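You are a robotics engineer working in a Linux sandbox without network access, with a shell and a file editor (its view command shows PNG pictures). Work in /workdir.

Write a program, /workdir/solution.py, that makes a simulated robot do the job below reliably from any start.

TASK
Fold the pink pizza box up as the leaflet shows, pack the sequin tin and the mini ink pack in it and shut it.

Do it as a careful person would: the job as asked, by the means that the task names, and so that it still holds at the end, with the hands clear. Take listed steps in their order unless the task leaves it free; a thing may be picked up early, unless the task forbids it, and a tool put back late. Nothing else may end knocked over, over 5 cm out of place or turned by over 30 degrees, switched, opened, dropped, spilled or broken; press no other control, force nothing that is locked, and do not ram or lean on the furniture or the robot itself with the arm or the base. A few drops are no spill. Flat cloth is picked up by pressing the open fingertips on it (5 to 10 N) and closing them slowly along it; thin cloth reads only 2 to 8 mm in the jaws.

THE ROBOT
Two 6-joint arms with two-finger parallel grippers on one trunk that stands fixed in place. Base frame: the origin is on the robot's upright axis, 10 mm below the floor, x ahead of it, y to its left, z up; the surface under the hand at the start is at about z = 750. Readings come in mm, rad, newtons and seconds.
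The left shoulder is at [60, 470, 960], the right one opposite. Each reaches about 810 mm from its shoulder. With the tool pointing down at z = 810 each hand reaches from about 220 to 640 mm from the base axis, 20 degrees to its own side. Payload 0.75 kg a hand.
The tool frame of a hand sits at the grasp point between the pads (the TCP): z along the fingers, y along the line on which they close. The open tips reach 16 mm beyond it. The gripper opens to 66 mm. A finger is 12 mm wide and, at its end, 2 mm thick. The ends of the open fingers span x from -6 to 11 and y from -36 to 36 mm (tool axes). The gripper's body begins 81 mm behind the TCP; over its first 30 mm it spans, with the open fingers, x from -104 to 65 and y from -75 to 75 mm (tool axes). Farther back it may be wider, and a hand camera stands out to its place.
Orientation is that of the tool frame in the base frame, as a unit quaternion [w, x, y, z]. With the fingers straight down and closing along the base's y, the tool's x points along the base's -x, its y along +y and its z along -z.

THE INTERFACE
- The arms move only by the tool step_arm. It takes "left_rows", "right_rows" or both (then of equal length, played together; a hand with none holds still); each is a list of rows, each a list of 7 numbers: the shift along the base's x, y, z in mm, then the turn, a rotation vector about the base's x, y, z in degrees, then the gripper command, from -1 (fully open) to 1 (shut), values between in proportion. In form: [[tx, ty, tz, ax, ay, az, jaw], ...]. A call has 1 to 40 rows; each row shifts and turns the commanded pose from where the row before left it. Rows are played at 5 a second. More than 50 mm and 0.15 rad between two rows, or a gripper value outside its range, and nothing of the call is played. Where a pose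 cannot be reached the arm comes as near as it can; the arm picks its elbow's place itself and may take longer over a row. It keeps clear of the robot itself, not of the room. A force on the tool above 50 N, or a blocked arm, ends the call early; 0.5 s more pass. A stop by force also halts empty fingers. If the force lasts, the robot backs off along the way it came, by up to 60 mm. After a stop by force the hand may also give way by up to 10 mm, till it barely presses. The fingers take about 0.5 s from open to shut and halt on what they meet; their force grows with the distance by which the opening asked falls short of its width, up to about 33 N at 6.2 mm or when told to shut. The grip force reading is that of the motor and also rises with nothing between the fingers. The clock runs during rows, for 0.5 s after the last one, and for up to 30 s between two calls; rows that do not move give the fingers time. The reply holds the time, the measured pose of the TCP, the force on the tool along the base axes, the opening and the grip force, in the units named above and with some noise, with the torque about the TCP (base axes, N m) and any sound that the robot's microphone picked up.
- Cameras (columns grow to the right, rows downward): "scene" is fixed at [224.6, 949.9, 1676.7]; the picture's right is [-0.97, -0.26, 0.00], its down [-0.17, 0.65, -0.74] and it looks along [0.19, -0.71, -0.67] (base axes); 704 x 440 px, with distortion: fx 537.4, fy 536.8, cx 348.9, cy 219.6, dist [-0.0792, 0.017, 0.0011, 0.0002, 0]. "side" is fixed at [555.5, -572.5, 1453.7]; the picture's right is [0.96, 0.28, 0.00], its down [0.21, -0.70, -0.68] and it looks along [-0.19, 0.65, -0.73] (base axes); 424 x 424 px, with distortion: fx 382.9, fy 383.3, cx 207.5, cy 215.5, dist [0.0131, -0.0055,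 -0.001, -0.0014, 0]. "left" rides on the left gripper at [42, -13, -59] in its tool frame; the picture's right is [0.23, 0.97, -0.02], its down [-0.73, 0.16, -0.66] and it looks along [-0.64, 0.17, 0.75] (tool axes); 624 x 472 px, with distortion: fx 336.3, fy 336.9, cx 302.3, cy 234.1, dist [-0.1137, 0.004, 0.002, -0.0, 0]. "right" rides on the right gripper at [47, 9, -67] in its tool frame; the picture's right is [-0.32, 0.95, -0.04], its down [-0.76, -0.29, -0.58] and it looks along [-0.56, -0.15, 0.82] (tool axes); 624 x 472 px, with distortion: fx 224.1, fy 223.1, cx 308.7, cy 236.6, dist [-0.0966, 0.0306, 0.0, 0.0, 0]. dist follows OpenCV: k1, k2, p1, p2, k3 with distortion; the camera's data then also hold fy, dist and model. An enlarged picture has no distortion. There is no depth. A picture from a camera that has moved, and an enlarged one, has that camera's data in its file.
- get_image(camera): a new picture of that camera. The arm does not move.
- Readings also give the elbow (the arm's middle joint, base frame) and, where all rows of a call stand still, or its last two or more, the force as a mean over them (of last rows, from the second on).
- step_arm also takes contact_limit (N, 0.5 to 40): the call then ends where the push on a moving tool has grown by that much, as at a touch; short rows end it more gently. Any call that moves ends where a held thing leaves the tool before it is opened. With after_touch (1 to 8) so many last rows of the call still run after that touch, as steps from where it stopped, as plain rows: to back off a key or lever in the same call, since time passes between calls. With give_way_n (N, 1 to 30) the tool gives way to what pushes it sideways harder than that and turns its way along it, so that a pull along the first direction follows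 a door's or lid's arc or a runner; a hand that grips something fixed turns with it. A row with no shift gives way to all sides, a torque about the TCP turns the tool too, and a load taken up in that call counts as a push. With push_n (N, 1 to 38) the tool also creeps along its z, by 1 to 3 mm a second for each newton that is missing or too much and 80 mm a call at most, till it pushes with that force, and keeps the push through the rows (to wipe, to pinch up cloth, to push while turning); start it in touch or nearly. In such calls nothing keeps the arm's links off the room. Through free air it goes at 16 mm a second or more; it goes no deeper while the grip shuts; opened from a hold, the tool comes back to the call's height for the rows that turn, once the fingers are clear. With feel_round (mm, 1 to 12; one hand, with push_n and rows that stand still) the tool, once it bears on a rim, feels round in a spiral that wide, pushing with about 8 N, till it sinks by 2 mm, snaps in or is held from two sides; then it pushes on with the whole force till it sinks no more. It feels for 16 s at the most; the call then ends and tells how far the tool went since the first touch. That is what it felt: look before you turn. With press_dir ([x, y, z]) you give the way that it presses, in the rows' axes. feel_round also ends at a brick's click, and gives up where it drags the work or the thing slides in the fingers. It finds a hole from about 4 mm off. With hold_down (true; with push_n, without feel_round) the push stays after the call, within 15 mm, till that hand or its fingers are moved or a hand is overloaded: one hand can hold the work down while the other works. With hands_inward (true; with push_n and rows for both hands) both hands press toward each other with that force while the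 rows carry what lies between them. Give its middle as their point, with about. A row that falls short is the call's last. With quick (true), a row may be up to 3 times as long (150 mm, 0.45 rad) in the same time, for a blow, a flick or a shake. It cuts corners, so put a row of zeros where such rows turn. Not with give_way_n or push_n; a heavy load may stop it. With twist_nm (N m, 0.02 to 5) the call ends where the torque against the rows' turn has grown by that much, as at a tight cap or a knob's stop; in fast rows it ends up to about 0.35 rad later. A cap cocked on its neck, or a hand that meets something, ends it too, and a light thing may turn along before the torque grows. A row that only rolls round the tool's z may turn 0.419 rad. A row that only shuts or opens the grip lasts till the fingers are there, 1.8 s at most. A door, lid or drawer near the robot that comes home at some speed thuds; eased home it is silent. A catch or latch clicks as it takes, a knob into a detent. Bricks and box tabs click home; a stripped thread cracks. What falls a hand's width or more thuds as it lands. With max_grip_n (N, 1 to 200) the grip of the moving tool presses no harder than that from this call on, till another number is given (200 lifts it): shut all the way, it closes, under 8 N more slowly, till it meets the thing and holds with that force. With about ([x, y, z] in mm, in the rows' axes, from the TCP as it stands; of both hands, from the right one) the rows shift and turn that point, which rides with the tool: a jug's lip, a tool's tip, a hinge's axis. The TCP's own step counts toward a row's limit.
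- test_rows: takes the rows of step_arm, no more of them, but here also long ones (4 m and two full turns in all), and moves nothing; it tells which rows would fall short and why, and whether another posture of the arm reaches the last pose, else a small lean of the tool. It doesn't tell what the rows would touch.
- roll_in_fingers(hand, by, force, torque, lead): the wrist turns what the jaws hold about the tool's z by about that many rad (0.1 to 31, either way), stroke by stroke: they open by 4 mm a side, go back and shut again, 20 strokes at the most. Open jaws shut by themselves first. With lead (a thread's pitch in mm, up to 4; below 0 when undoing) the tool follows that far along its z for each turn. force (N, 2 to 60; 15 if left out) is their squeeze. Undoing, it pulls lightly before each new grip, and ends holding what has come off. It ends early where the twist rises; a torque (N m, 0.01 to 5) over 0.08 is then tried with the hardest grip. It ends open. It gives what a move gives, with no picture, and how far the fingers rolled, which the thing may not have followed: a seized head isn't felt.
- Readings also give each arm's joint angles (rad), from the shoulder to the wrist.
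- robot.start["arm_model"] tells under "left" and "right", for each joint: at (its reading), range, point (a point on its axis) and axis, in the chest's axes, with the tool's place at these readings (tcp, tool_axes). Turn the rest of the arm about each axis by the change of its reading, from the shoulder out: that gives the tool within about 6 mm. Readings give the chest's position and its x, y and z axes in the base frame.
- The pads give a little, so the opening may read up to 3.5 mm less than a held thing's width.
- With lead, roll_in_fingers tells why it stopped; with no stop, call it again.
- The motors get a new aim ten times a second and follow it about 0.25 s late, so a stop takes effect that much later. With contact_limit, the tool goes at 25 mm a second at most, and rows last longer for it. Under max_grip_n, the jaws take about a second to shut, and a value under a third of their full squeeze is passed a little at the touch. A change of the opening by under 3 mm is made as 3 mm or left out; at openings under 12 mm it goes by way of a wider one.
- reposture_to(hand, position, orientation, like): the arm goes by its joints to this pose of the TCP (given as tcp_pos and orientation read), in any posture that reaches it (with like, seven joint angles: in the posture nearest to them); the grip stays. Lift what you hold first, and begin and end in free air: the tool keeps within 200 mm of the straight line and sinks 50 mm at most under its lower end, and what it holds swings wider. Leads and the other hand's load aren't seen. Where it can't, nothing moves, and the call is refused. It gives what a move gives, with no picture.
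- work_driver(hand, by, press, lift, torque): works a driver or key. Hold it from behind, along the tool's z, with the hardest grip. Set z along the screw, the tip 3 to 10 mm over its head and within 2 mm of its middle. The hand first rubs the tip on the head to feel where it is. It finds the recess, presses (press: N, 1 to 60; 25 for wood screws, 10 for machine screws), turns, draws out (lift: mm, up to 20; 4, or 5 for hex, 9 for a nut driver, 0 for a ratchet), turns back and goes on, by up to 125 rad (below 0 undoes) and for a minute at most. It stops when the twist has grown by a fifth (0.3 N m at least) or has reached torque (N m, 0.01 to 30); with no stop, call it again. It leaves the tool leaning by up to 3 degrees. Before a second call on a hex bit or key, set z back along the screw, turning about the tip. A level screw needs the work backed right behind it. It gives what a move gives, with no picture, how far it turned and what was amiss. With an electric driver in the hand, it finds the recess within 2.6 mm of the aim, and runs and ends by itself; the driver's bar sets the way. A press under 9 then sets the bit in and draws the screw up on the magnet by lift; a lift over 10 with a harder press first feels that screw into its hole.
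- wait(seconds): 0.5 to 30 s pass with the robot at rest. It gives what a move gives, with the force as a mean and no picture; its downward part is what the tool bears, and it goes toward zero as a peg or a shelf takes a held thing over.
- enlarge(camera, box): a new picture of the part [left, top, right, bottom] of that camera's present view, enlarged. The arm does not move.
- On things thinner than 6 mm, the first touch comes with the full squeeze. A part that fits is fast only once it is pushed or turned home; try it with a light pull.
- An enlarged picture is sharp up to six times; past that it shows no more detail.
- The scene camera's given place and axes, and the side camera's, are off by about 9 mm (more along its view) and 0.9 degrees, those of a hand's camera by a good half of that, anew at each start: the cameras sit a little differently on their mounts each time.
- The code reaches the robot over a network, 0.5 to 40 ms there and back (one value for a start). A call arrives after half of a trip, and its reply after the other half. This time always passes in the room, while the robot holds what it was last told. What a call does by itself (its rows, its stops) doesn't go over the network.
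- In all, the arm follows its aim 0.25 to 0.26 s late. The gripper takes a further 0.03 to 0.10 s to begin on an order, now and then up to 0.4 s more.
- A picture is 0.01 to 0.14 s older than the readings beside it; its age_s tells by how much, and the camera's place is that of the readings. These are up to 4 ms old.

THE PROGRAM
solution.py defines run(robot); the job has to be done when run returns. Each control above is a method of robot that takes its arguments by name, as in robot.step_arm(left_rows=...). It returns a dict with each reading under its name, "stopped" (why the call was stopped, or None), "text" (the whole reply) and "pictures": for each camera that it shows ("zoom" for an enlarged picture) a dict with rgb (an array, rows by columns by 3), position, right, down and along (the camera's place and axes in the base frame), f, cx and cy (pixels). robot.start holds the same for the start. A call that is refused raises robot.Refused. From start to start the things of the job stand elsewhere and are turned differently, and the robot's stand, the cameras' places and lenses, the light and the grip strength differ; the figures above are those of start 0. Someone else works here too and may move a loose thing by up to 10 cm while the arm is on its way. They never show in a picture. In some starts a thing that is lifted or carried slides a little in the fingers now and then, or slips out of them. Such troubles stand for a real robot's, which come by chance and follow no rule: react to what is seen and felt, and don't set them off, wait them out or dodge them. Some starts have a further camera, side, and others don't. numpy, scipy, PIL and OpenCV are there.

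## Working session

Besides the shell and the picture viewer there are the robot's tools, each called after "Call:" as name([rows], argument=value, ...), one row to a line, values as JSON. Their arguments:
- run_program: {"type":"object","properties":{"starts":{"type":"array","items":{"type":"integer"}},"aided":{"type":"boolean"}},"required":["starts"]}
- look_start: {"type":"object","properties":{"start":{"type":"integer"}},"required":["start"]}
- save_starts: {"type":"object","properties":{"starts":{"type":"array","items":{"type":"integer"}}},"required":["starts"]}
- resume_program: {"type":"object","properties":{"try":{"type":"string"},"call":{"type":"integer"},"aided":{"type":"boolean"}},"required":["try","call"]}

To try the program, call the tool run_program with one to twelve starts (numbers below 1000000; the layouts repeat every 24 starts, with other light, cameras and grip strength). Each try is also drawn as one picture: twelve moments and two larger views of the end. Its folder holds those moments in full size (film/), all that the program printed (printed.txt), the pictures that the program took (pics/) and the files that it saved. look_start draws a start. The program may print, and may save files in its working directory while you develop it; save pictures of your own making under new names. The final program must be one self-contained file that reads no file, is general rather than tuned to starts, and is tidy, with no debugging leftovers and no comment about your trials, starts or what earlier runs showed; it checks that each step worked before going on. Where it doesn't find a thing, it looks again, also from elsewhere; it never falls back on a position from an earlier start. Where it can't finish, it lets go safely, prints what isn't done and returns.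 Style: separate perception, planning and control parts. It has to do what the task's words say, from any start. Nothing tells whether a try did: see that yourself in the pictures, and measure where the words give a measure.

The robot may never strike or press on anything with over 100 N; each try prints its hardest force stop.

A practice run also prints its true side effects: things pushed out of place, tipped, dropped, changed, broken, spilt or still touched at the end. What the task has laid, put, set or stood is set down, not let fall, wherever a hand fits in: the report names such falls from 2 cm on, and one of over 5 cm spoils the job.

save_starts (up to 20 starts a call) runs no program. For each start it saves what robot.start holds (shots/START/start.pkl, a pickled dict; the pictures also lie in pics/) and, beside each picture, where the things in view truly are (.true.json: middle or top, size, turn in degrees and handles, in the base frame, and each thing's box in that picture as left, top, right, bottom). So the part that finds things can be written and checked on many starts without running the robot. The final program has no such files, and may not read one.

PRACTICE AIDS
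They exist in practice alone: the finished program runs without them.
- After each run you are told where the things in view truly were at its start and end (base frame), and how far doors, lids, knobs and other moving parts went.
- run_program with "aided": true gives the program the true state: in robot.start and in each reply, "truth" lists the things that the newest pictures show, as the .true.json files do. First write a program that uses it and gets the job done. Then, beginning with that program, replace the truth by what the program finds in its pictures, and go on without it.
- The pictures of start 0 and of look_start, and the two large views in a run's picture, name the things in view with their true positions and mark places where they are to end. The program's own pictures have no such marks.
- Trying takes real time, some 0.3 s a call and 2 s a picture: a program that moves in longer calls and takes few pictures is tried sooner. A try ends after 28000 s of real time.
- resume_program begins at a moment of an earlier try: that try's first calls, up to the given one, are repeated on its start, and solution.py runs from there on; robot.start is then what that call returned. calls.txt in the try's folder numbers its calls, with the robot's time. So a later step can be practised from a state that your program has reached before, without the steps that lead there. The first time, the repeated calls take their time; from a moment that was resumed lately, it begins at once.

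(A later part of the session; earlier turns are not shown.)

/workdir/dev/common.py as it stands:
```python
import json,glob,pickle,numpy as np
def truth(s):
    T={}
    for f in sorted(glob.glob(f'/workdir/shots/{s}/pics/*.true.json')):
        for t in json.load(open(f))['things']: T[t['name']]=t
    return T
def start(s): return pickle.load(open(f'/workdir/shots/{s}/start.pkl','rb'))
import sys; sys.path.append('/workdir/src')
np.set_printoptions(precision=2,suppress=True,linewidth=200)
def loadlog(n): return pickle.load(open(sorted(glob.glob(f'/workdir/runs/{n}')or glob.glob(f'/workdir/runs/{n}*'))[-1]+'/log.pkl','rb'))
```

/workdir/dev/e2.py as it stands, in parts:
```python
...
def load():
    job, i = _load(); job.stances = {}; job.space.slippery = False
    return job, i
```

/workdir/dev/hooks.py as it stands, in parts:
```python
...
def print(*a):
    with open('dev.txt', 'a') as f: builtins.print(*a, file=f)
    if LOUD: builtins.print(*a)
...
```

```bash
cd /workdir/dev; python3 - <<'E'
import pickle,numpy as np
ab=lambda n:''.join(w[0] for w in n.replace('pink pizza box ','').split()).upper()
log=pickle.load(open('/workdir/runs/076_start107/log.pkl','rb')); T={}
for i,(n,k,r) in enumerate(log):
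    T.update({ab(t['name']):t for t in r.get('truth',[])})
    if 'left_force' in r and (662<=i<=669 or 706<=i<=713):
        b=T['PPB']; print(i,[x[0] for x in k if 'rows' in x],b['centre'],b['tilt'],' '.join('%s%.0f'%(x,T[x]['now']) for x in 'FW WT IW RS RFE RBE'.split()),'L',np.round(r['left_tcp_pos']),r['left_grip_width'],'R',np.round(r['right_tcp_pos']),r['right_grip_width'])
E
python3 tips.py right FW,WT,IW,LFE,RFE,RS 076_start107:642-659 | cut -c1-120;  python3 tips.py right FW,WT,IW,LFE,RFE,RS 076_start108:534-543 076_start115:350-359| cut -c1-120; grep -h "crease right front ear" -A1 ../runs/07[06]*/dev.txt | grep look | cut -c1-70
```

```text
662 ['r'] [375.0, 142.0, 734.0] 0 FW91 WT14 IW84 RS92 RFE146 RBE88 L [454. 178. 785.] 1.1 R [350. 107. 802.] 39.2
663 ['r'] [376.0, 142.0, 734.0] 0 FW92 WT10 IW88 RS92 RFE146 RBE88 L [454. 179. 785.] 1.1 R [350. 107. 803.] 38.5
664 ['r'] [376.0, 142.0, 734.0] 0 FW91 WT8 IW91 RS92 RFE144 RBE88 L [454. 179. 785.] 1.1 R [355. 102. 806.] 23.3
665 ['l'] [376.0, 142.0, 734.0] 0 FW91 WT8 IW91 RS92 RFE144 RBE88 L [447. 200. 815.] 25.9 R [355. 102. 806.] 23.3
666 ['r'] [375.0, 142.0, 734.0] 0 FW78 WT10 IW64 RS81 RFE89 RBE88 L [446. 200. 816.] 25.9 R [351.  92. 826.] 24.4
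667 ['r'] [375.0, 142.0, 734.0] 0 FW57 WT8 IW55 RS81 RFE89 RBE88 L [446. 200. 816.] 25.9 R [350.  94. 844.] 24.4
668 ['r'] [375.0, 142.0, 734.0] 0 FW52 WT8 IW53 RS81 RFE89 RBE88 L [446. 200. 816.] 25.9 R [ 327. -259. 1003.] 65.9
669 ['l'] [375.0, 142.0, 734.0] 0 FW52 WT8 IW53 RS81 RFE89 RBE88 L [448. 200. 845.] 25.9 R [ 327. -260. 1004.] 65.9
706 ['r'] [377.0, 140.0, 734.0] 0 FW85 WT5 IW117 RS92 RFE90 RBE88 L [455. 179. 787.] 1.1 R [348. 101. 788.] 40.3
707 ['r'] [377.0, 140.0, 734.0] 0 FW86 WT2 IW121 RS92 RFE90 RBE88 L [455. 179. 787.] 1.1 R [349. 101. 788.] 38.1
708 ['r'] [377.0, 141.0, 734.0] 0 FW91 WT17 IW128 RS91 RFE93 RBE88 L [455. 180. 787.] 1.1 R [350.  96. 787.] 17.8
709 ['l'] [377.0, 146.0, 734.0] 0 FW91 WT39 IW133 RS92 RFE90 RBE88 L [448. 200. 816.] 25.9 R [352.  95. 786.] 7.0
710 ['r'] [378.0, 130.0, 781.0] 11 FW90 WT27 IW128 RS89 RFE90 RBE87 L [448. 200. 816.] 25.9 R [349.  90. 824.] 24.1
711 ['r'] [374.0, 124.0, 804.0] 20 FW89 WT25 IW122 RS89 RFE90 RBE69 L [448. 200. 816.] 25.9 R [349.  90. 868.] 24.4
712 ['r'] [376.0, 120.0, 734.0] 0 FW52 WT15 IW76 RS81 RFE88 RBE71 L [448. 200. 816.] 25.9 R [ 326. -257. 1004.] 65.9
713 ['l'] [376.0, 120.0, 734.0] 0 FW52 WT15 IW76 RS81 RFE88 RBE71 L [450. 200. 868.] 25.9 R [ 326. -258. 1004.] 65.9
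== 076_start107
642 tips -23.9 -86.9 67.1 | -24.0 -61.3 90.1 F -5 -5 3 g0 FW80 WT5 IW25 LFE89 RFE89 RS90 t0 
643 tips -23.3 -86.4 55.7 | -23.7 -50.3 88.1 F -8 -10 4 g0 FW86 WT6 IW27 LFE89 RFE90 RS90 t0 
644 tips -22.4 -87.0 50.5 | -22.4 -45.7 87.5 F -8 -9 4 g1 FW90 WT6 IW27 LFE92 RFE90 RS90 t0 
645 tips -23.6 -87.1 43.7 | -23.4 -40.5 85.3 F -8 -10 4 g0 FW90 WT7 IW31 LFE94 RFE90 RS90 t0 
646 tips -23.3 -84.4 38.9 | -23.3 -35.7 82.8 F -9 -9 5 g0 FW90 WT10 IW36 LFE95 RFE90 RS90 t0 
647 tips -22.6 -82.7 37.5 | -22.7 -33.5 81.4 F -8 -9 5 g0 FW90 WT11 IW39 LFE96 RFE90 RS90 t0 
648 tips -23.7 -82.6 34.1 | -23.6 -31.6 75.3 F 9 8 -5 g0 FW90 WT14 IW45 LFE98 RFE90 RS90 t0 
649 tips -23.0 -84.1 35.8 | -23.1 -31.0 74.8 F 10 8 -3 g0 FW90 WT14 IW48 LFE99 RFE90 RS90 t0 
650 tips -23.7 -85.3 31.7 | -23.8 -30.7 68.6 F 7 5 1 g0 FW90 WT14 IW57 LFE100 RFE90 RS90 t0 
651 tips -23.2 -87.8 31.3 | -23.4 -31.6 65.7 F 6 6 -1 g1 FW90 WT14 IW62 LFE101 RFE90 RS90 t0 
652 tips -21.4 -87.3 32.3 | -21.9 -30.1 64.2 F -8 -12 8 g0 FW91 WT14 IW66 LFE102 RFE99 RS90 t0 
653 tips -22.1 -86.6 34.1 | -22.3 -30.0 62.5 F -7 -9 8 g2 FW91 WT13 IW70 LFE102 RFE102 RS90 t0 
654 tips -21.3 -87.3 35.7 | -22.0 -30.0 60.5 F -7 -8 11 g3 FW91 WT13 IW73 LFE103 RFE114 RS90 t0 
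655 tips -19.9 -83.4 40.1 | -20.6 -26.7 60.4 F -11 -14 16 g1 FW91 WT13 IW75 LFE104 RFE120 RS90 t0 
656 tips -20.2 -80.6 45.6 | -21.0 -26.1 58.2 F -13 -18 22 g0 FW92 WT15 IW77 LFE105 RFE147 RS90 t0 
657 tips -18.1 -78.8 47.9 | -18.3 -23.4 55.7 F -12 -15 22 g0 FW92 WT15 IW80 LFE105 RFE147 RS90 t0 
658 tips -17.6 -75.8 51.9 | -18.1 -23.6 54.0 F -14 -17 24 g0 FW92 WT15 IW82 LFE105 RFE146 RS91 t0 
659 tips -16.3 -74.8 51.6 | -16.7 -23.5 54.1 F -3 7 32 g0 FW92 WT21 IW77 LFE105 RFE148 RS92 t0 
== 076_start108
534 tips -23.7 -88.8 34.0 | -24.0 -35.8 73.3 F 10 10 -3 g0 FW90 WT15 IW44 LFE94 RFE90 RS90 t0 
535 tips -24.2 -89.7 31.8 | -25.2 -35.2 68.7 F -7 -11 4 g0 FW91 WT15 IW51 LFE94 RFE90 RS90 t0 
536 tips -23.3 -91.0 32.4 | -24.7 -34.8 66.9 F -7 -9 5 g0 FW90 WT15 IW57 LFE94 RFE90 RS90 t0 
537 tips -24.0 -92.8 30.8 | -25.1 -35.2 62.8 F -7 -10 5 g0 FW89 WT14 IW68 LFE93 RFE90 RS90 t0 
538 tips -23.9 -93.0 30.3 | -25.2 -36.2 58.5 F -7 -10 6 g1 FW88 WT12 IW78 LFE91 RFE90 RS90 t0 
539 tips -23.9 -91.9 32.3 | -25.3 -33.5 57.0 F -9 -12 10 g0 FW91 WT11 IW82 LFE95 RFE93 RS90 t0 
540 tips -23.7 -95.0 25.7 | -25.0 -38.3 43.6 F -8 -11 6 g1 FW90 WT14 IW109 LFE90 RFE90 RS90 t0 
541 tips -21.4 -92.7 28.8 | -22.0 -37.4 40.5 F -8 -12 6 g1 FW90 WT14 IW112 LFE90 RFE90 RS90 t0 
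542 tips -20.8 -91.2 29.4 | -21.7 -35.0 35.6 F -7 -13 6 g0 FW90 WT16 IW116 LFE90 RFE90 RS90 t0 
543 tips -20.9 -89.6 28.3 | -21.6 -35.6 28.7 F -8 -14 7 g1 FW90 WT21 IW119 LFE90 RFE90 RS91 t0 
== 076_start115
350 tips -23.3 -87.1 35.4 | -23.6 -34.1 74.7 F 12 10 -3 g1 FW90 WT13 IW50 LFE92 RFE90 RS91 t0 
351 tips -23.1 -90.6 31.1 | -23.4 -35.7 67.8 F 9 8 -1 g1 FW89 WT13 IW62 LFE89 RFE90 RS91 t0 
352 tips -22.5 -92.4 29.9 | -23.0 -36.0 64.1 F -1 -1 -2 g0 FW89 WT12 IW71 LFE90 RFE90 RS91 t0 
353 tips -22.9 -92.7 30.0 | -23.9 -34.9 62.0 F -9 -9 4 g0 FW89 WT11 IW77 LFE90 RFE90 RS91 t0 
354 tips -23.2 -91.8 29.7 | -23.8 -34.9 57.9 F -11 -10 7 g1 FW90 WT10 IW85 LFE90 RFE90 RS91 t0 
355 tips -22.4 -91.7 29.7 | -23.2 -35.2 53.0 F -10 -11 7 g1 FW90 WT10 IW96 LFE91 RFE90 RS91 t0 
356 tips -22.0 -90.8 30.0 | -22.4 -35.2 47.8 F -10 -12 8 g1 FW90 WT12 IW103 LFE91 RFE90 RS91 t0 
357 tips -20.5 -90.6 32.1 | -20.8 -36.2 44.3 F -10 -12 7 g1 FW90 WT14 IW109 LFE90 RFE90 RS91 t0 
358 tips -20.9 -88.8 30.1 | -21.3 -33.6 36.2 F -10 -13 8 g0 FW90 WT18 IW114 LFE90 RFE90 RS91 t0 
359 tips -19.9 -87.7 29.1 | -20.1 -34.7 29.3 F -10 -15 8 g1 FW90 WT25 IW116 LFE90 RFE90 RS91 t0 
263  look q0.82 1s B 339 281 0 RFE89 | err  
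225  look q0.85 1s B 354 160 12 RS80 RFE89 | err  
433  look q0.86 2s B 421 241 -4 RFE89 | err  
279  look q0.76 1s B 410 297 -12 RS81 RFE89 | err  
647  look q0.80 2s B 346 237 -4 RS81 RFE88 | err  
255  look q0.87 1s B 390 202 -3 RFE89 | err  
214  look q0.86 1s B 393 223 5 RFE88 | err  
246  look q0.86 1s B 401 296 -13 RS82 RFE88 | err  
231  look q0.78 1s B 441 284 -18 RFE90 | err  
217  look q0.86 1s B 387 238 -4 RS81 RFE89 | err  
196  look q0.72 1s B 384 175 -5 RS81 RFE87 | err  
215  look q0.75 1s B 384 280 -4 RS81 RFE88 | err  
480  look q0.77 1s B 407 241 -3 RS81 RFE89 | err x+2 
390  look q0.74 1s B 401 282 -12 RS81 RFE89 | err  
239  look q0.81 1s B 347 219 -4 RFE88 | err  
218  look q0.78 2s B 392 219 -5 RS81 RFE90 | err  
214  look q0.85 1s B 394 232 3 RFE88 | err x-3 
240  look q0.79 1s B 417 288 -13 RS81 RFE88 | err x+3 
260  look q0.83 1s B 366 276 3 RFE89 | err  
280  look q0.84 1s B 348 238 -5 RS81 RFE89 | err  
```

```bash
cd /workdir; ls; wc -l src/*
```

```text
dev
old
pics
runs
shots
solution.py
src
src_056
src_058
src_059
src_064
src_069
src_070
src_076
start0
   284 src/a_geometry.py
   649 src/b_perception.py
   257 src/c_control.py
   626 src/d_planning.py
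   503 src/e_job.py
  2319 total
```

```bash
cd /workdir; cat src/e_job.py
```

```text
from d_planning import *
# ======================================================================================
# The job: look, plan, move, check
# ======================================================================================

SIDE_WALLS = ('right side', 'left side')
EARS = ('right front ear', 'left front ear', 'right back ear', 'left back ear')
FRONT = ('front wall', 'wall top', 'inner wall')
LATCHED = FRONT + SIDE_WALLS + EARS[:2]
CLAMPED = {**dict.fromkeys(LATCHED, 90), 'wall top': 55, 'inner wall': 125}
SPRUNG = [{'front wall': front, 'wall top': 45, 'inner wall': 70, **dict.fromkeys(SIDE_WALLS, sides)}
          for front, sides in ((52, 82), (68, 85), (84, 88))]
TUCKED = {'back wall': 87, 'lid': 79, 'lid flap': 95}
GOOD_FIT = 0.58
HOLD_SECONDS = 12
ITEM_GRIP = 8


class Job:
    def __init__(self, robot):
        self.rig = Rig(robot)
        self.eyes = Eyes(robot, self.rig)
        self.card = Springback()
        self.box = self.fit = self.space = None
        self.loose, self.expected, self.stances = set(), {}, {}

    # ---- Looking ----

    def go_look(self, hand, target, turned, height):
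        T = viewpoint(self.rig.arms[hand], self.eyes.wide[hand].seat, target, turned, height)
        self.rig.travel(hand, T, self.clear_height, OPEN)
        self.rig.pause(hand)

    def survey(self):
        """Finds the flat blank, calibrates arms and cameras on it, and maps the table."""
        rig, eyes = self.rig, self.eyes
        for hand in SHOULDER:
            rig.anchor(hand)
            self.withdraw(hand)
        for first_aim in SURVEY_AIMS:
            survey = Survey()
            for hand in SHOULDER:
                for *turned, height in SURVEY[hand]:
                    aim = apply(survey.blank.frame, 50 * Y)[:2] if survey.blank else first_aim
                    self.go_look(hand, np.r_[aim, TABLE_GUESS], attitude(*turned), height)
                    survey.add(eyes.view(hand))
                self.withdraw(hand)
            for camera in eyes.fixed if survey.blank else ():
                survey.add(eyes.close_up(camera, survey.blank.all_corners()))
            if survey.settle():
                break
        else:
            raise Trouble('the flat box was not found')
        eyes.calibration, eyes.pink_levels = survey.calibration, survey.pink_levels()
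        rig.adopt(survey.calibration)
        self.box, self.space = survey.blank, Workspace(rig.arms, Table(survey))
        self.find_items(ITEMS, self.space.table.board.top)
        self.withdraw(RIGHT)

    def find_items(self, items, near):
        """Looks for things with the right hand's camera, first near a point and then all round."""
        views = []
        for *turned, height, reach in ITEM_SEARCH:
            self.go_look(RIGHT, near, attitude(*turned), height)
            views.append(self.eyes.close_up(RIGHT, near[None], reach))
            if len(views) > 1:
                found = {item: item.find(views, self.eyes.calibration, self.space.table) for item in items}
                if all(found.values()):
                    return self.space.things.update(found)
                views.append(self.eyes.view('scene'))
        raise Trouble(' and '.join(f'the {item.name}' for item in items if not found[item]) + ' could not be found')

    def look(self):
        """Sees where the box is and how it is folded, from elsewhere too if it shows badly."""
        expected, self.expected, best, before = self.expected, {}, (self.box, 0), self.box
        self.loose |= {*expected} & {*HINGES}
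        for *turned, height in BOX_SEARCH:
            self.box = best[0].but({key: expected[key] for key in expected if key not in HINGES and not best[1]})
            corners = self.box.all_corners()
            self.go_look(LEFT, (corners.min(0) + corners.max(0)) / 2, attitude(*turned), height)
            seen = self.eyes.tracker((LEFT, RIGHT, 'scene'), corners, height / 5).track(best[0], expected, self.loose)
            best = max(best, seen, key=lambda guess: guess[1])
            if best[1] > GOOD_FIT:
                break
        self.box, self.fit = best
        self.space.move_packed(self.box.frame @ inv(before.frame))
        if self.fit < 0.3:
            raise Trouble('the box could not be made out')

    def sight(self, hand):
        """Checks that the box is still in place, and gives the motion to where this hand's camera sees it."""
        self.rig.pause(hand)
        tracker = self.eyes.tracker((hand, 'scene'), self.box.all_corners(), 90)
        seen = tracker.relocate(self.box)
        if np.abs(seen.corners('base') - self.box.corners('base')).max() > 16:
            raise Trouble('the box has been moved')
        del tracker.sights[1:]
        return tracker.refine(seen, {'x': 1, 'y': 1, 'yaw': 0.3}, (4, 2)).frame @ inv(self.box.frame)

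    def wall_is_latched(self):
        """After a look: tells whether the inner wall stands in its slots or has sprung up, and notes it so."""
        latched = self.box.but(dict.fromkeys(LATCHED, 90))
        tracker = self.eyes.tracker((LEFT, RIGHT, 'scene'), latched.all_corners(), 54)
        self.loose |= {*LATCHED}
        self.box = tracker.likeliest([latched, *map(latched.but, SPRUNG)], sorted(self.loose), 45)
        print(TAP.n, 'latched?', f0([self.box[k] for k in FRONT]))
        if self.box['wall top'] + self.box['inner wall'] < 150:
            self.look()
            return False
        self.box = latched
        self.loose -= {*LATCHED}
        return True

    def flap_is_inside(self):
        """With the lid nearly shut: tells whether its flap hangs behind the front wall or stands out over it."""
        self.rig.pause(RIGHT)
        tucked = self.box.but(TUCKED)
        tracker = self.eyes.tracker((RIGHT, 'scene'), tucked.all_corners(), 60)
        seen = tracker.likeliest([tucked, tucked.but({'lid flap': 52}), tucked.but({'lid flap': 64})], TUCKED)
        print(TAP.n, 'flap', f0([seen[k] for k in TUCKED]), f0([tracker.evidence(seen.but({'lid flap': a})) for a in (55, 65, 93)]))
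        return seen['lid flap'] > 80

    # ---- Moving ----

    @property
    def clear_height(self):
        return max(self.box.top, self.box['z'] + 40) + 25 if self.box else TABLE_GUESS + 80

    def make_room(self, steps_for):
        """Moves the box, if need be, to where these steps can be done; gives the steps for it there."""
        for enough in (5, 2, -1, -4):
            move = self.space.plan_room(self.box, steps_for(self.box), enough)
            if not move:
                break
            goal, plan = move
            if self.space.under_board(self.box):
                self.rig.move(RIGHT, *self.begin(board_step(self.space.table.board, self.box))[0])
            else:
                self.withdraw(RIGHT)
            self.rig.move(LEFT, *self.begin((LEFT, [plan]))[0])
            self.withdraw(RIGHT)
            start, self.expected = self.box, {key: goal[key] for key in ('x', 'y', 'yaw')}
            self.look()
            gone, meant = (np.linalg.norm(difference(start.frame, end.frame)[0]) for end in (self.box, goal))
            self.space.slippery |= gone < 0.3 * (meant - 8)
        return steps_for(self.box)

    def choose(self, step):
        plan, margin = self.space.choose(*step)
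        if margin < -12:
            raise Trouble(f'the {step[0]} hand has no room for its work')
        return plan

    def begin(self, step):
        """Goes to the start of a step, aims by sight from there, and gives the plan's other parts."""
        hand, plan = step[0], self.choose(step)
        self.rig.hover(hand, plan[0][0].T, self.clear_height, plan[0][0].jaw)
        (start,), *parts = displaced(plan, self.sight(hand))
        self.rig.descend(hand, start.T)
        self.rig.trim(hand)
        return parts

    def withdraw(self, hand):
        if np.linalg.norm(difference(self.rig.target(hand), PARKED[hand])[0]) > 1:
            self.rig.travel(hand, PARKED[hand], self.clear_height, OPEN)

    def recover(self):
        """After a stop: lets go and gets the hands clear."""
        for hand in SHOULDER:
            if self.rig.where(hand)[2, 3] < self.clear_height + 80:
                self.rig.let_go(hand)
            self.rig.anchor(hand)
        with suppress(Trouble):
            self.withdraw(RIGHT)

    def until(self, done, action, failure, tries=4):
        """Acts and looks until the pictures show that it has worked. Both are told the number of the attempt."""
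        for attempt in range(tries):
            if done(attempt):
                return
            try:
                action(attempt)
            except Trouble as trouble:
                print('Trying again:', trouble)
                self.recover()
            self.look()
        if not done(tries):
            raise Trouble(failure)

    def crease(self, step, name, rest):
        """Takes hold, bends, keeps the bend till the card has set, and lets go."""
        hand, (*bend, back) = step[0], self.begin(step)
        self.expected[name] = rest
        self.rig.move(hand, *chain(*bend))
        self.rig.wait(HOLD_SECONDS)
        show(self.rig, hand, 'crease ' + name)
        self.rig.move(hand, *back)

    def pry(self, name):
        """Lifts a flap off the table.

        For a next attempt, the stance is changed so that both fingertips will bear, the inner one at the crease.
        """
        rig, outward = self.rig, self.box.hinge(name)[:3, 0]
        tilt, foot = self.stances.get(name, PRYING_STANCE)
        touch, *parts = self.begin(prying_step(self.box, name, (tilt, foot)))
        self.expected[name] = self.box[name]
        rig.move(LEFT, *touch)
        miss = rig.miss(LEFT) * [1, 1, 0]
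        pinch, lift, leave, away = displaced(parts, shift(*miss), -miss @ outward)
        rig.move(LEFT, *pinch)
        show(rig, LEFT, 'pinch %.1f,%.1f' % (tilt, foot), self.box.hinge(name))
        held_back = rig.miss(LEFT) @ outward if rig.squeeze(LEFT) < 3 else 0
        beyond_crease = Straddle(self.box, name, 1).length * cos(self.box[name]) - rig.width(LEFT)
        if rig.squeeze(LEFT) > 3:
            foot = np.clip(foot - 0.7 * (beyond_crease - 0.5), -5, 3)
        self.stances[name] = np.clip(tilt + (0.7 if held_back > 2.8 else -0.3), -3.3, -1), foot
        if held_back < 4:
            rig.move(LEFT, *lift)
            show(rig, LEFT, 'peak', self.box.hinge(name))
            if rig.squeeze(LEFT) > 1:
                self.expected[name] = self.card.rest(42)
                rig.wait(HOLD_SECONDS)
            rig.move(LEFT, *leave)
        rig.move(LEFT, *away)

    # ---- The leaflet's steps ----

    def fold_side_walls(self):
        def merit(name):
            return self.space.rate_places(self.box, side_wall_steps(self.box, name, self.card))[2].max()

        for name in sorted(SIDE_WALLS, key=merit, reverse=True):
            self.fold_side_wall(name)

    def fold_side_wall(self, name):
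        peaks = []

        def fold(_):
            angle = self.box[name]
            if peaks:
                self.card.learn(peaks[-1], angle)
            step = self.make_room(lambda box: side_wall_steps(box, name, self.card))[0]
            if self.box[name] < LEAST_FOR_FORK:
                return self.pry(name)
            peak = wall_peak(self.box[name], self.card)
            self.crease(step, name, self.card.rest(peak))
            peaks.append(peak)

        self.until(lambda _: peaks and self.box[name] > 87 - 5 * len(peaks) > 55, fold,
                   f'the {name} does not stay up', 18)
        self.card.learn(peaks[-1], self.box[name])

    def fold_ears(self):
        self.make_room(lambda box: [holding_step(box)] + [ear_step(box, name, 147, 88) for name in EARS])
        for name in EARS:
            self.fold_ear(name)
        self.withdraw(RIGHT)

    def fold_ear(self, name):
        peaks = []

        def fold(attempt):
            peak = min(self.card.peak(88), 150 + 3 * attempt)
            if self.box[name] > 88:
                peak = 2 * 88 - peak
            hold, ear = self.make_room(lambda box: [holding_step(box), ear_step(box, name, peak, 88)])
            if self.rig.target(RIGHT)[2, 3] > self.box['z'] + 20:
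                self.rig.move(RIGHT, *self.begin(hold)[0])
            self.crease(ear, name, 88)
            peaks.append(peak)

        def done(attempt):
            if peaks:
                self.card.learn(peaks.pop(), self.box[name])
            return abs(self.box[name] - 89) < 4 + 3 * attempt

        self.until(done, fold, f'the {name} does not stay folded')

    def raise_front_wall(self):
        def lift(_):
            if sum(self.box[name] for name in FRONT) < LEAST_FOR_FORK:
                self.make_room(lambda box: [prying_step(box, 'inner wall')])
                return self.pry('inner wall')
            hold, draw_up = self.make_room(raising_steps)
            self.rig.move(LEFT, *self.begin(hold)[0])
            self.crease(draw_up, 'front wall', self.card.rest(63))
            self.expected['inner wall'] = 7
            self.withdraw(RIGHT)

        self.until(lambda _: self.box['front wall'] > 22, lift, 'the front wall does not come up', 18)

    def roll_inner_wall(self):
        rig = self.rig
        rig.clicks = 0

        def roll(_):
            rig.clicks = 0
            steadying, rolling, _ = self.make_room(rolling_steps)
            hold, off = self.begin(steadying)
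            rig.move(LEFT, *hold)
            self.box = self.box.but({'right side': 90})
            before, (sweep, over, clamp, leave) = self.box, self.begin(rolling)
            self.loose |= {*FRONT}
            self.expected = {'front wall': 50, 'inner wall': 65, 'right side': 82}
            rig.move(RIGHT, *sweep)
            show(rig, RIGHT, 'swept')
            rig.follow({RIGHT: over})
            rig.relax(RIGHT)
            show(rig, RIGHT, 'rolled')
            rig.move(RIGHT, *clamp)
            rig.move(LEFT, *off)
            show(rig, RIGHT, 'clamped')
            try:
                if 3 < rig.width(RIGHT) < 10 and rig.miss(RIGHT)[2] < 10:
                    self.latch(difference(plan_rolling(self.box, 0)[-2][-1].T, rig.where(RIGHT))[0])
            finally:
                self.box = self.box.but({name: 90 if rig.clicks else before[name] for name in LATCHED})
                self.expected = {'front wall': 90} if rig.clicks else self.expected
            rig.move(RIGHT, *leave)
            self.withdraw(RIGHT)

        self.until(lambda _: rig.clicks > 0 and self.wall_is_latched(), roll,
                   'the inner wall does not click into its slots')

    def latch(self, drift):
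        """Presses the clamped wall down till both of its tabs have clicked."""
        rig, clicks = self.rig, self.rig.clicks
        self.box = self.box.but({'x': self.box['x'] + drift[0], 'y': self.box['y'] + drift[1], **CLAMPED})
        (ready,), near, _, leave = plan_latching(self.box)
        rig.travel(LEFT, ready.T, self.clear_height, SHUT)
        for aside in (0, 0, 3, -3, 1.5):
            if rig.clicks >= clicks + 2:
                break
            rig.move(LEFT, *near)
            press = displaced(plan_latching(self.box, aside), self.sight(LEFT))[2]
            rig.trim(LEFT)
            try:
                for way in press:
                    if rig.clicks < clicks + 2 and rig.where(LEFT)[2, 3] > way.T[2, 3] - 12:
                        rig.move(LEFT, way, way)
                        show(rig, LEFT, 'press %d' % way.push)
            except Trouble:
                rig.anchor(LEFT)
        rig.move(LEFT, *leave)

    def fold_back_wall(self):
        def fold(_):
            self.crease(self.make_room(lambda box: [tipping_step(box)])[0], 'back wall', self.card.rest(70))
            self.expected.update(zip('xy', apply(self.box.frame, TIPPING_SLIDE * Y)))

        def done(attempt):
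            if attempt and not self.wall_is_latched():
                self.roll_inner_wall()
            return self.box['back wall'] > 22

        self.loose |= {'lid', 'lid flap'}
        self.until(done, fold, 'the back wall does not stay up')

    def fold_lid(self):
        for side in ('right', 'left'):
            self.fold_wing(side)

        def fold_flap(_):
            self.crease(self.make_room(lambda box: [flap_step(box, 94, 53)])[0], 'lid flap', 53)

        self.until(lambda _: self.box['lid flap'] > 38, fold_flap, 'the lid flap does not stay folded')

    def fold_wing(self, side):
        name = side + ' lid wing'

        def fold(attempt):
            peak = min(self.card.peak(96), 157) + 3 * attempt
            pinning, folding = self.make_room(lambda box: [pinning_step(box), wing_step(box, side, peak, 90)])
            pin, unpin = self.begin(pinning)
            self.rig.move(RIGHT, *pin)
            self.crease(folding, name, 92)
            self.rig.move(RIGHT, *unpin)
            self.withdraw(RIGHT)

        self.until(lambda attempt: self.box[name] > 91 - 1.5 * attempt, fold, f'the {name} does not stay folded')

    def pack(self, item):
        rig, things = self.rig, self.space.things

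        def put_in(_):
            self.bring_within_reach()
            self.withdraw(LEFT)
            self.look_closely(item)
            (ready, down, carry, over), (_, set_down, leave) = self.space.plan_packing(item, self.box)
            rig.travel(RIGHT, ready[0].T, 0, ready[0].jaw)
            rig.move(RIGHT, *down)
            rig.grip(RIGHT, SHUT, max_grip_n=ITEM_GRIP)
            try:
                for ways in (carry[:1], carry[1:], over, set_down):
                    show(rig, RIGHT, 'carry')
                    if not self.holds(item):
                        raise Trouble(f'the {item.name} is not in the fingers')
                    if ways is over or ways is set_down:
                        self.sight(RIGHT)
                    rig.move(RIGHT, *ways, carrying=ways is not set_down)
            except Trouble:
                if self.holds(item):
                    rig.travel(RIGHT, down[0].T, over[0].T[2, 3], SHUT)
                raise
            show(rig, RIGHT, 'set')
            rig.grip(RIGHT, leave[0].jaw, max_grip_n=200)
            rig.move(RIGHT, *leave)
            things[item] = Block(self.box.frame @ shift(SLOTS[item], 0, 18), things[item].size)

        def done(_):
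            self.find_items([item], things[item].top)
            return lies_in(things[item], self.box)

        self.until(done, put_in, f'the {item.name} is not in the box', 5)
        self.space.packed.append(item)

    def bring_within_reach(self):
        """Moves the box to where it can be packed and, if that can be had, shut as well."""
        for count, closing in ((6, True), (4, True), (3, False), (1, False)):
            self.make_room(lambda box: [setting_step(box, TIN.shape.size, SLOTS[TIN], SETTING_LEANS[:count])]
                           + closing_steps(box) * closing)
            if self.space.can_pack(self.box):
                return

    def look_closely(self, item):
        """Finds a thing anew from just above it, in the posture in which it will be taken."""
        (ready,), *_ = self.space.plan_packing(item, self.box)[0]
        self.rig.travel(RIGHT, ready.T, self.clear_height, OPEN)
        self.rig.pause(RIGHT)
        self.rig.trim(RIGHT)
        view = self.eyes.close_up(RIGHT, self.space.things[item].top[None], 70)
        seen = item.find_again(view, self.eyes.calibration.camera(view), self.space.things[item])
        print('   seen', f1(item.last), seen and seen.top - self.space.things[item].top)
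        if not seen:
            raise Trouble(f'the {item.name} has been moved')
        self.space.things[item] = seen

    def holds(self, item):
        return -10 < self.rig.width(RIGHT) - self.space.things[item].size[1] < 7

    def shut(self):
        rig = self.rig

        def close(attempt):
            tucking, closing = self.make_room(closing_steps)
            pin, unpin, ready, *tuck = self.begin(tucking)
            rig.move(RIGHT, *pin)
            over, down, home, leave = self.begin(closing)
            self.expected = {'back wall': 70, 'lid': 42, 'lid flap': 60}
            rig.move(LEFT, *over[:-2])
            rig.follow({LEFT: over[-2:]})
            show(rig, LEFT, 'over')
            rig.move(RIGHT, *unpin, *ready)
            self.tuck_flap(down, *tuck)
            self.expected = {'back wall': 89, 'lid': 91, 'lid flap': 88}
            rig.move(LEFT, *home)
            rig.wait(30 if attempt else HOLD_SECONDS)
            show(rig, LEFT, 'home')
            rig.move(LEFT, *leave)
            self.withdraw(RIGHT)

        self.until(lambda _: self.box['back wall'] + self.box['lid'] > 172, close, 'the lid does not stay shut')

    def tuck_flap(self, lower, push, guide, back):
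        """Lowers the lid while its flap is held in. If the flap lands on the front wall, it is nudged off it."""
        rig = self.rig
        rig.follow({LEFT: lower[:1] * len(push) + lower + lower[-1:], RIGHT: push + guide + guide[-1:]}, 9)
        for nudge in range(2, 15, 2):
            show(rig, LEFT, 'down'); show(rig, RIGHT, ' right')
            if rig.miss(LEFT)[2] < 3:
                break
            further_in = Way(shift(*nudge * self.box.frame[:3, 1]) @ guide[-1].T)
            rig.follow({LEFT: lower[-1:] * 2, RIGHT: repeat(further_in)}, 9)
        else:
            raise Trouble('the lid does not go down')
        rig.relax(LEFT, RIGHT)
        rig.move(RIGHT, *back)
        if not self.flap_is_inside():
            raise Trouble('the flap has missed the box')


def run(robot):
    job = Job(robot)
    stages = [('find the box and the things', job.survey),
              ('fold the side walls up', job.fold_side_walls),
              ('fold the ears in', job.fold_ears),
              ('raise the front wall', job.raise_front_wall),
              ('roll the inner wall into its slots', job.roll_inner_wall),
              ('fold the back wall', job.fold_back_wall),
              ('fold the wings and the flap of the lid', job.fold_lid),
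              ('pack the sequin tin', lambda: job.pack(TIN)),
              ('pack the mini ink pack', lambda: job.pack(INK_PACK)),
              ('shut the box', job.shut)]
    for number, (_, stage) in enumerate(stages):
        try:
            stage()
        except Exception as trouble:
            print(f'Stopped: {trouble}. Not done: ' + '; '.join(name for name, _ in stages[number:]) + '.')
            with suppress(Trouble, robot.Refused):
                job.recover()
            return
    print('The box is folded, packed and shut.')
```

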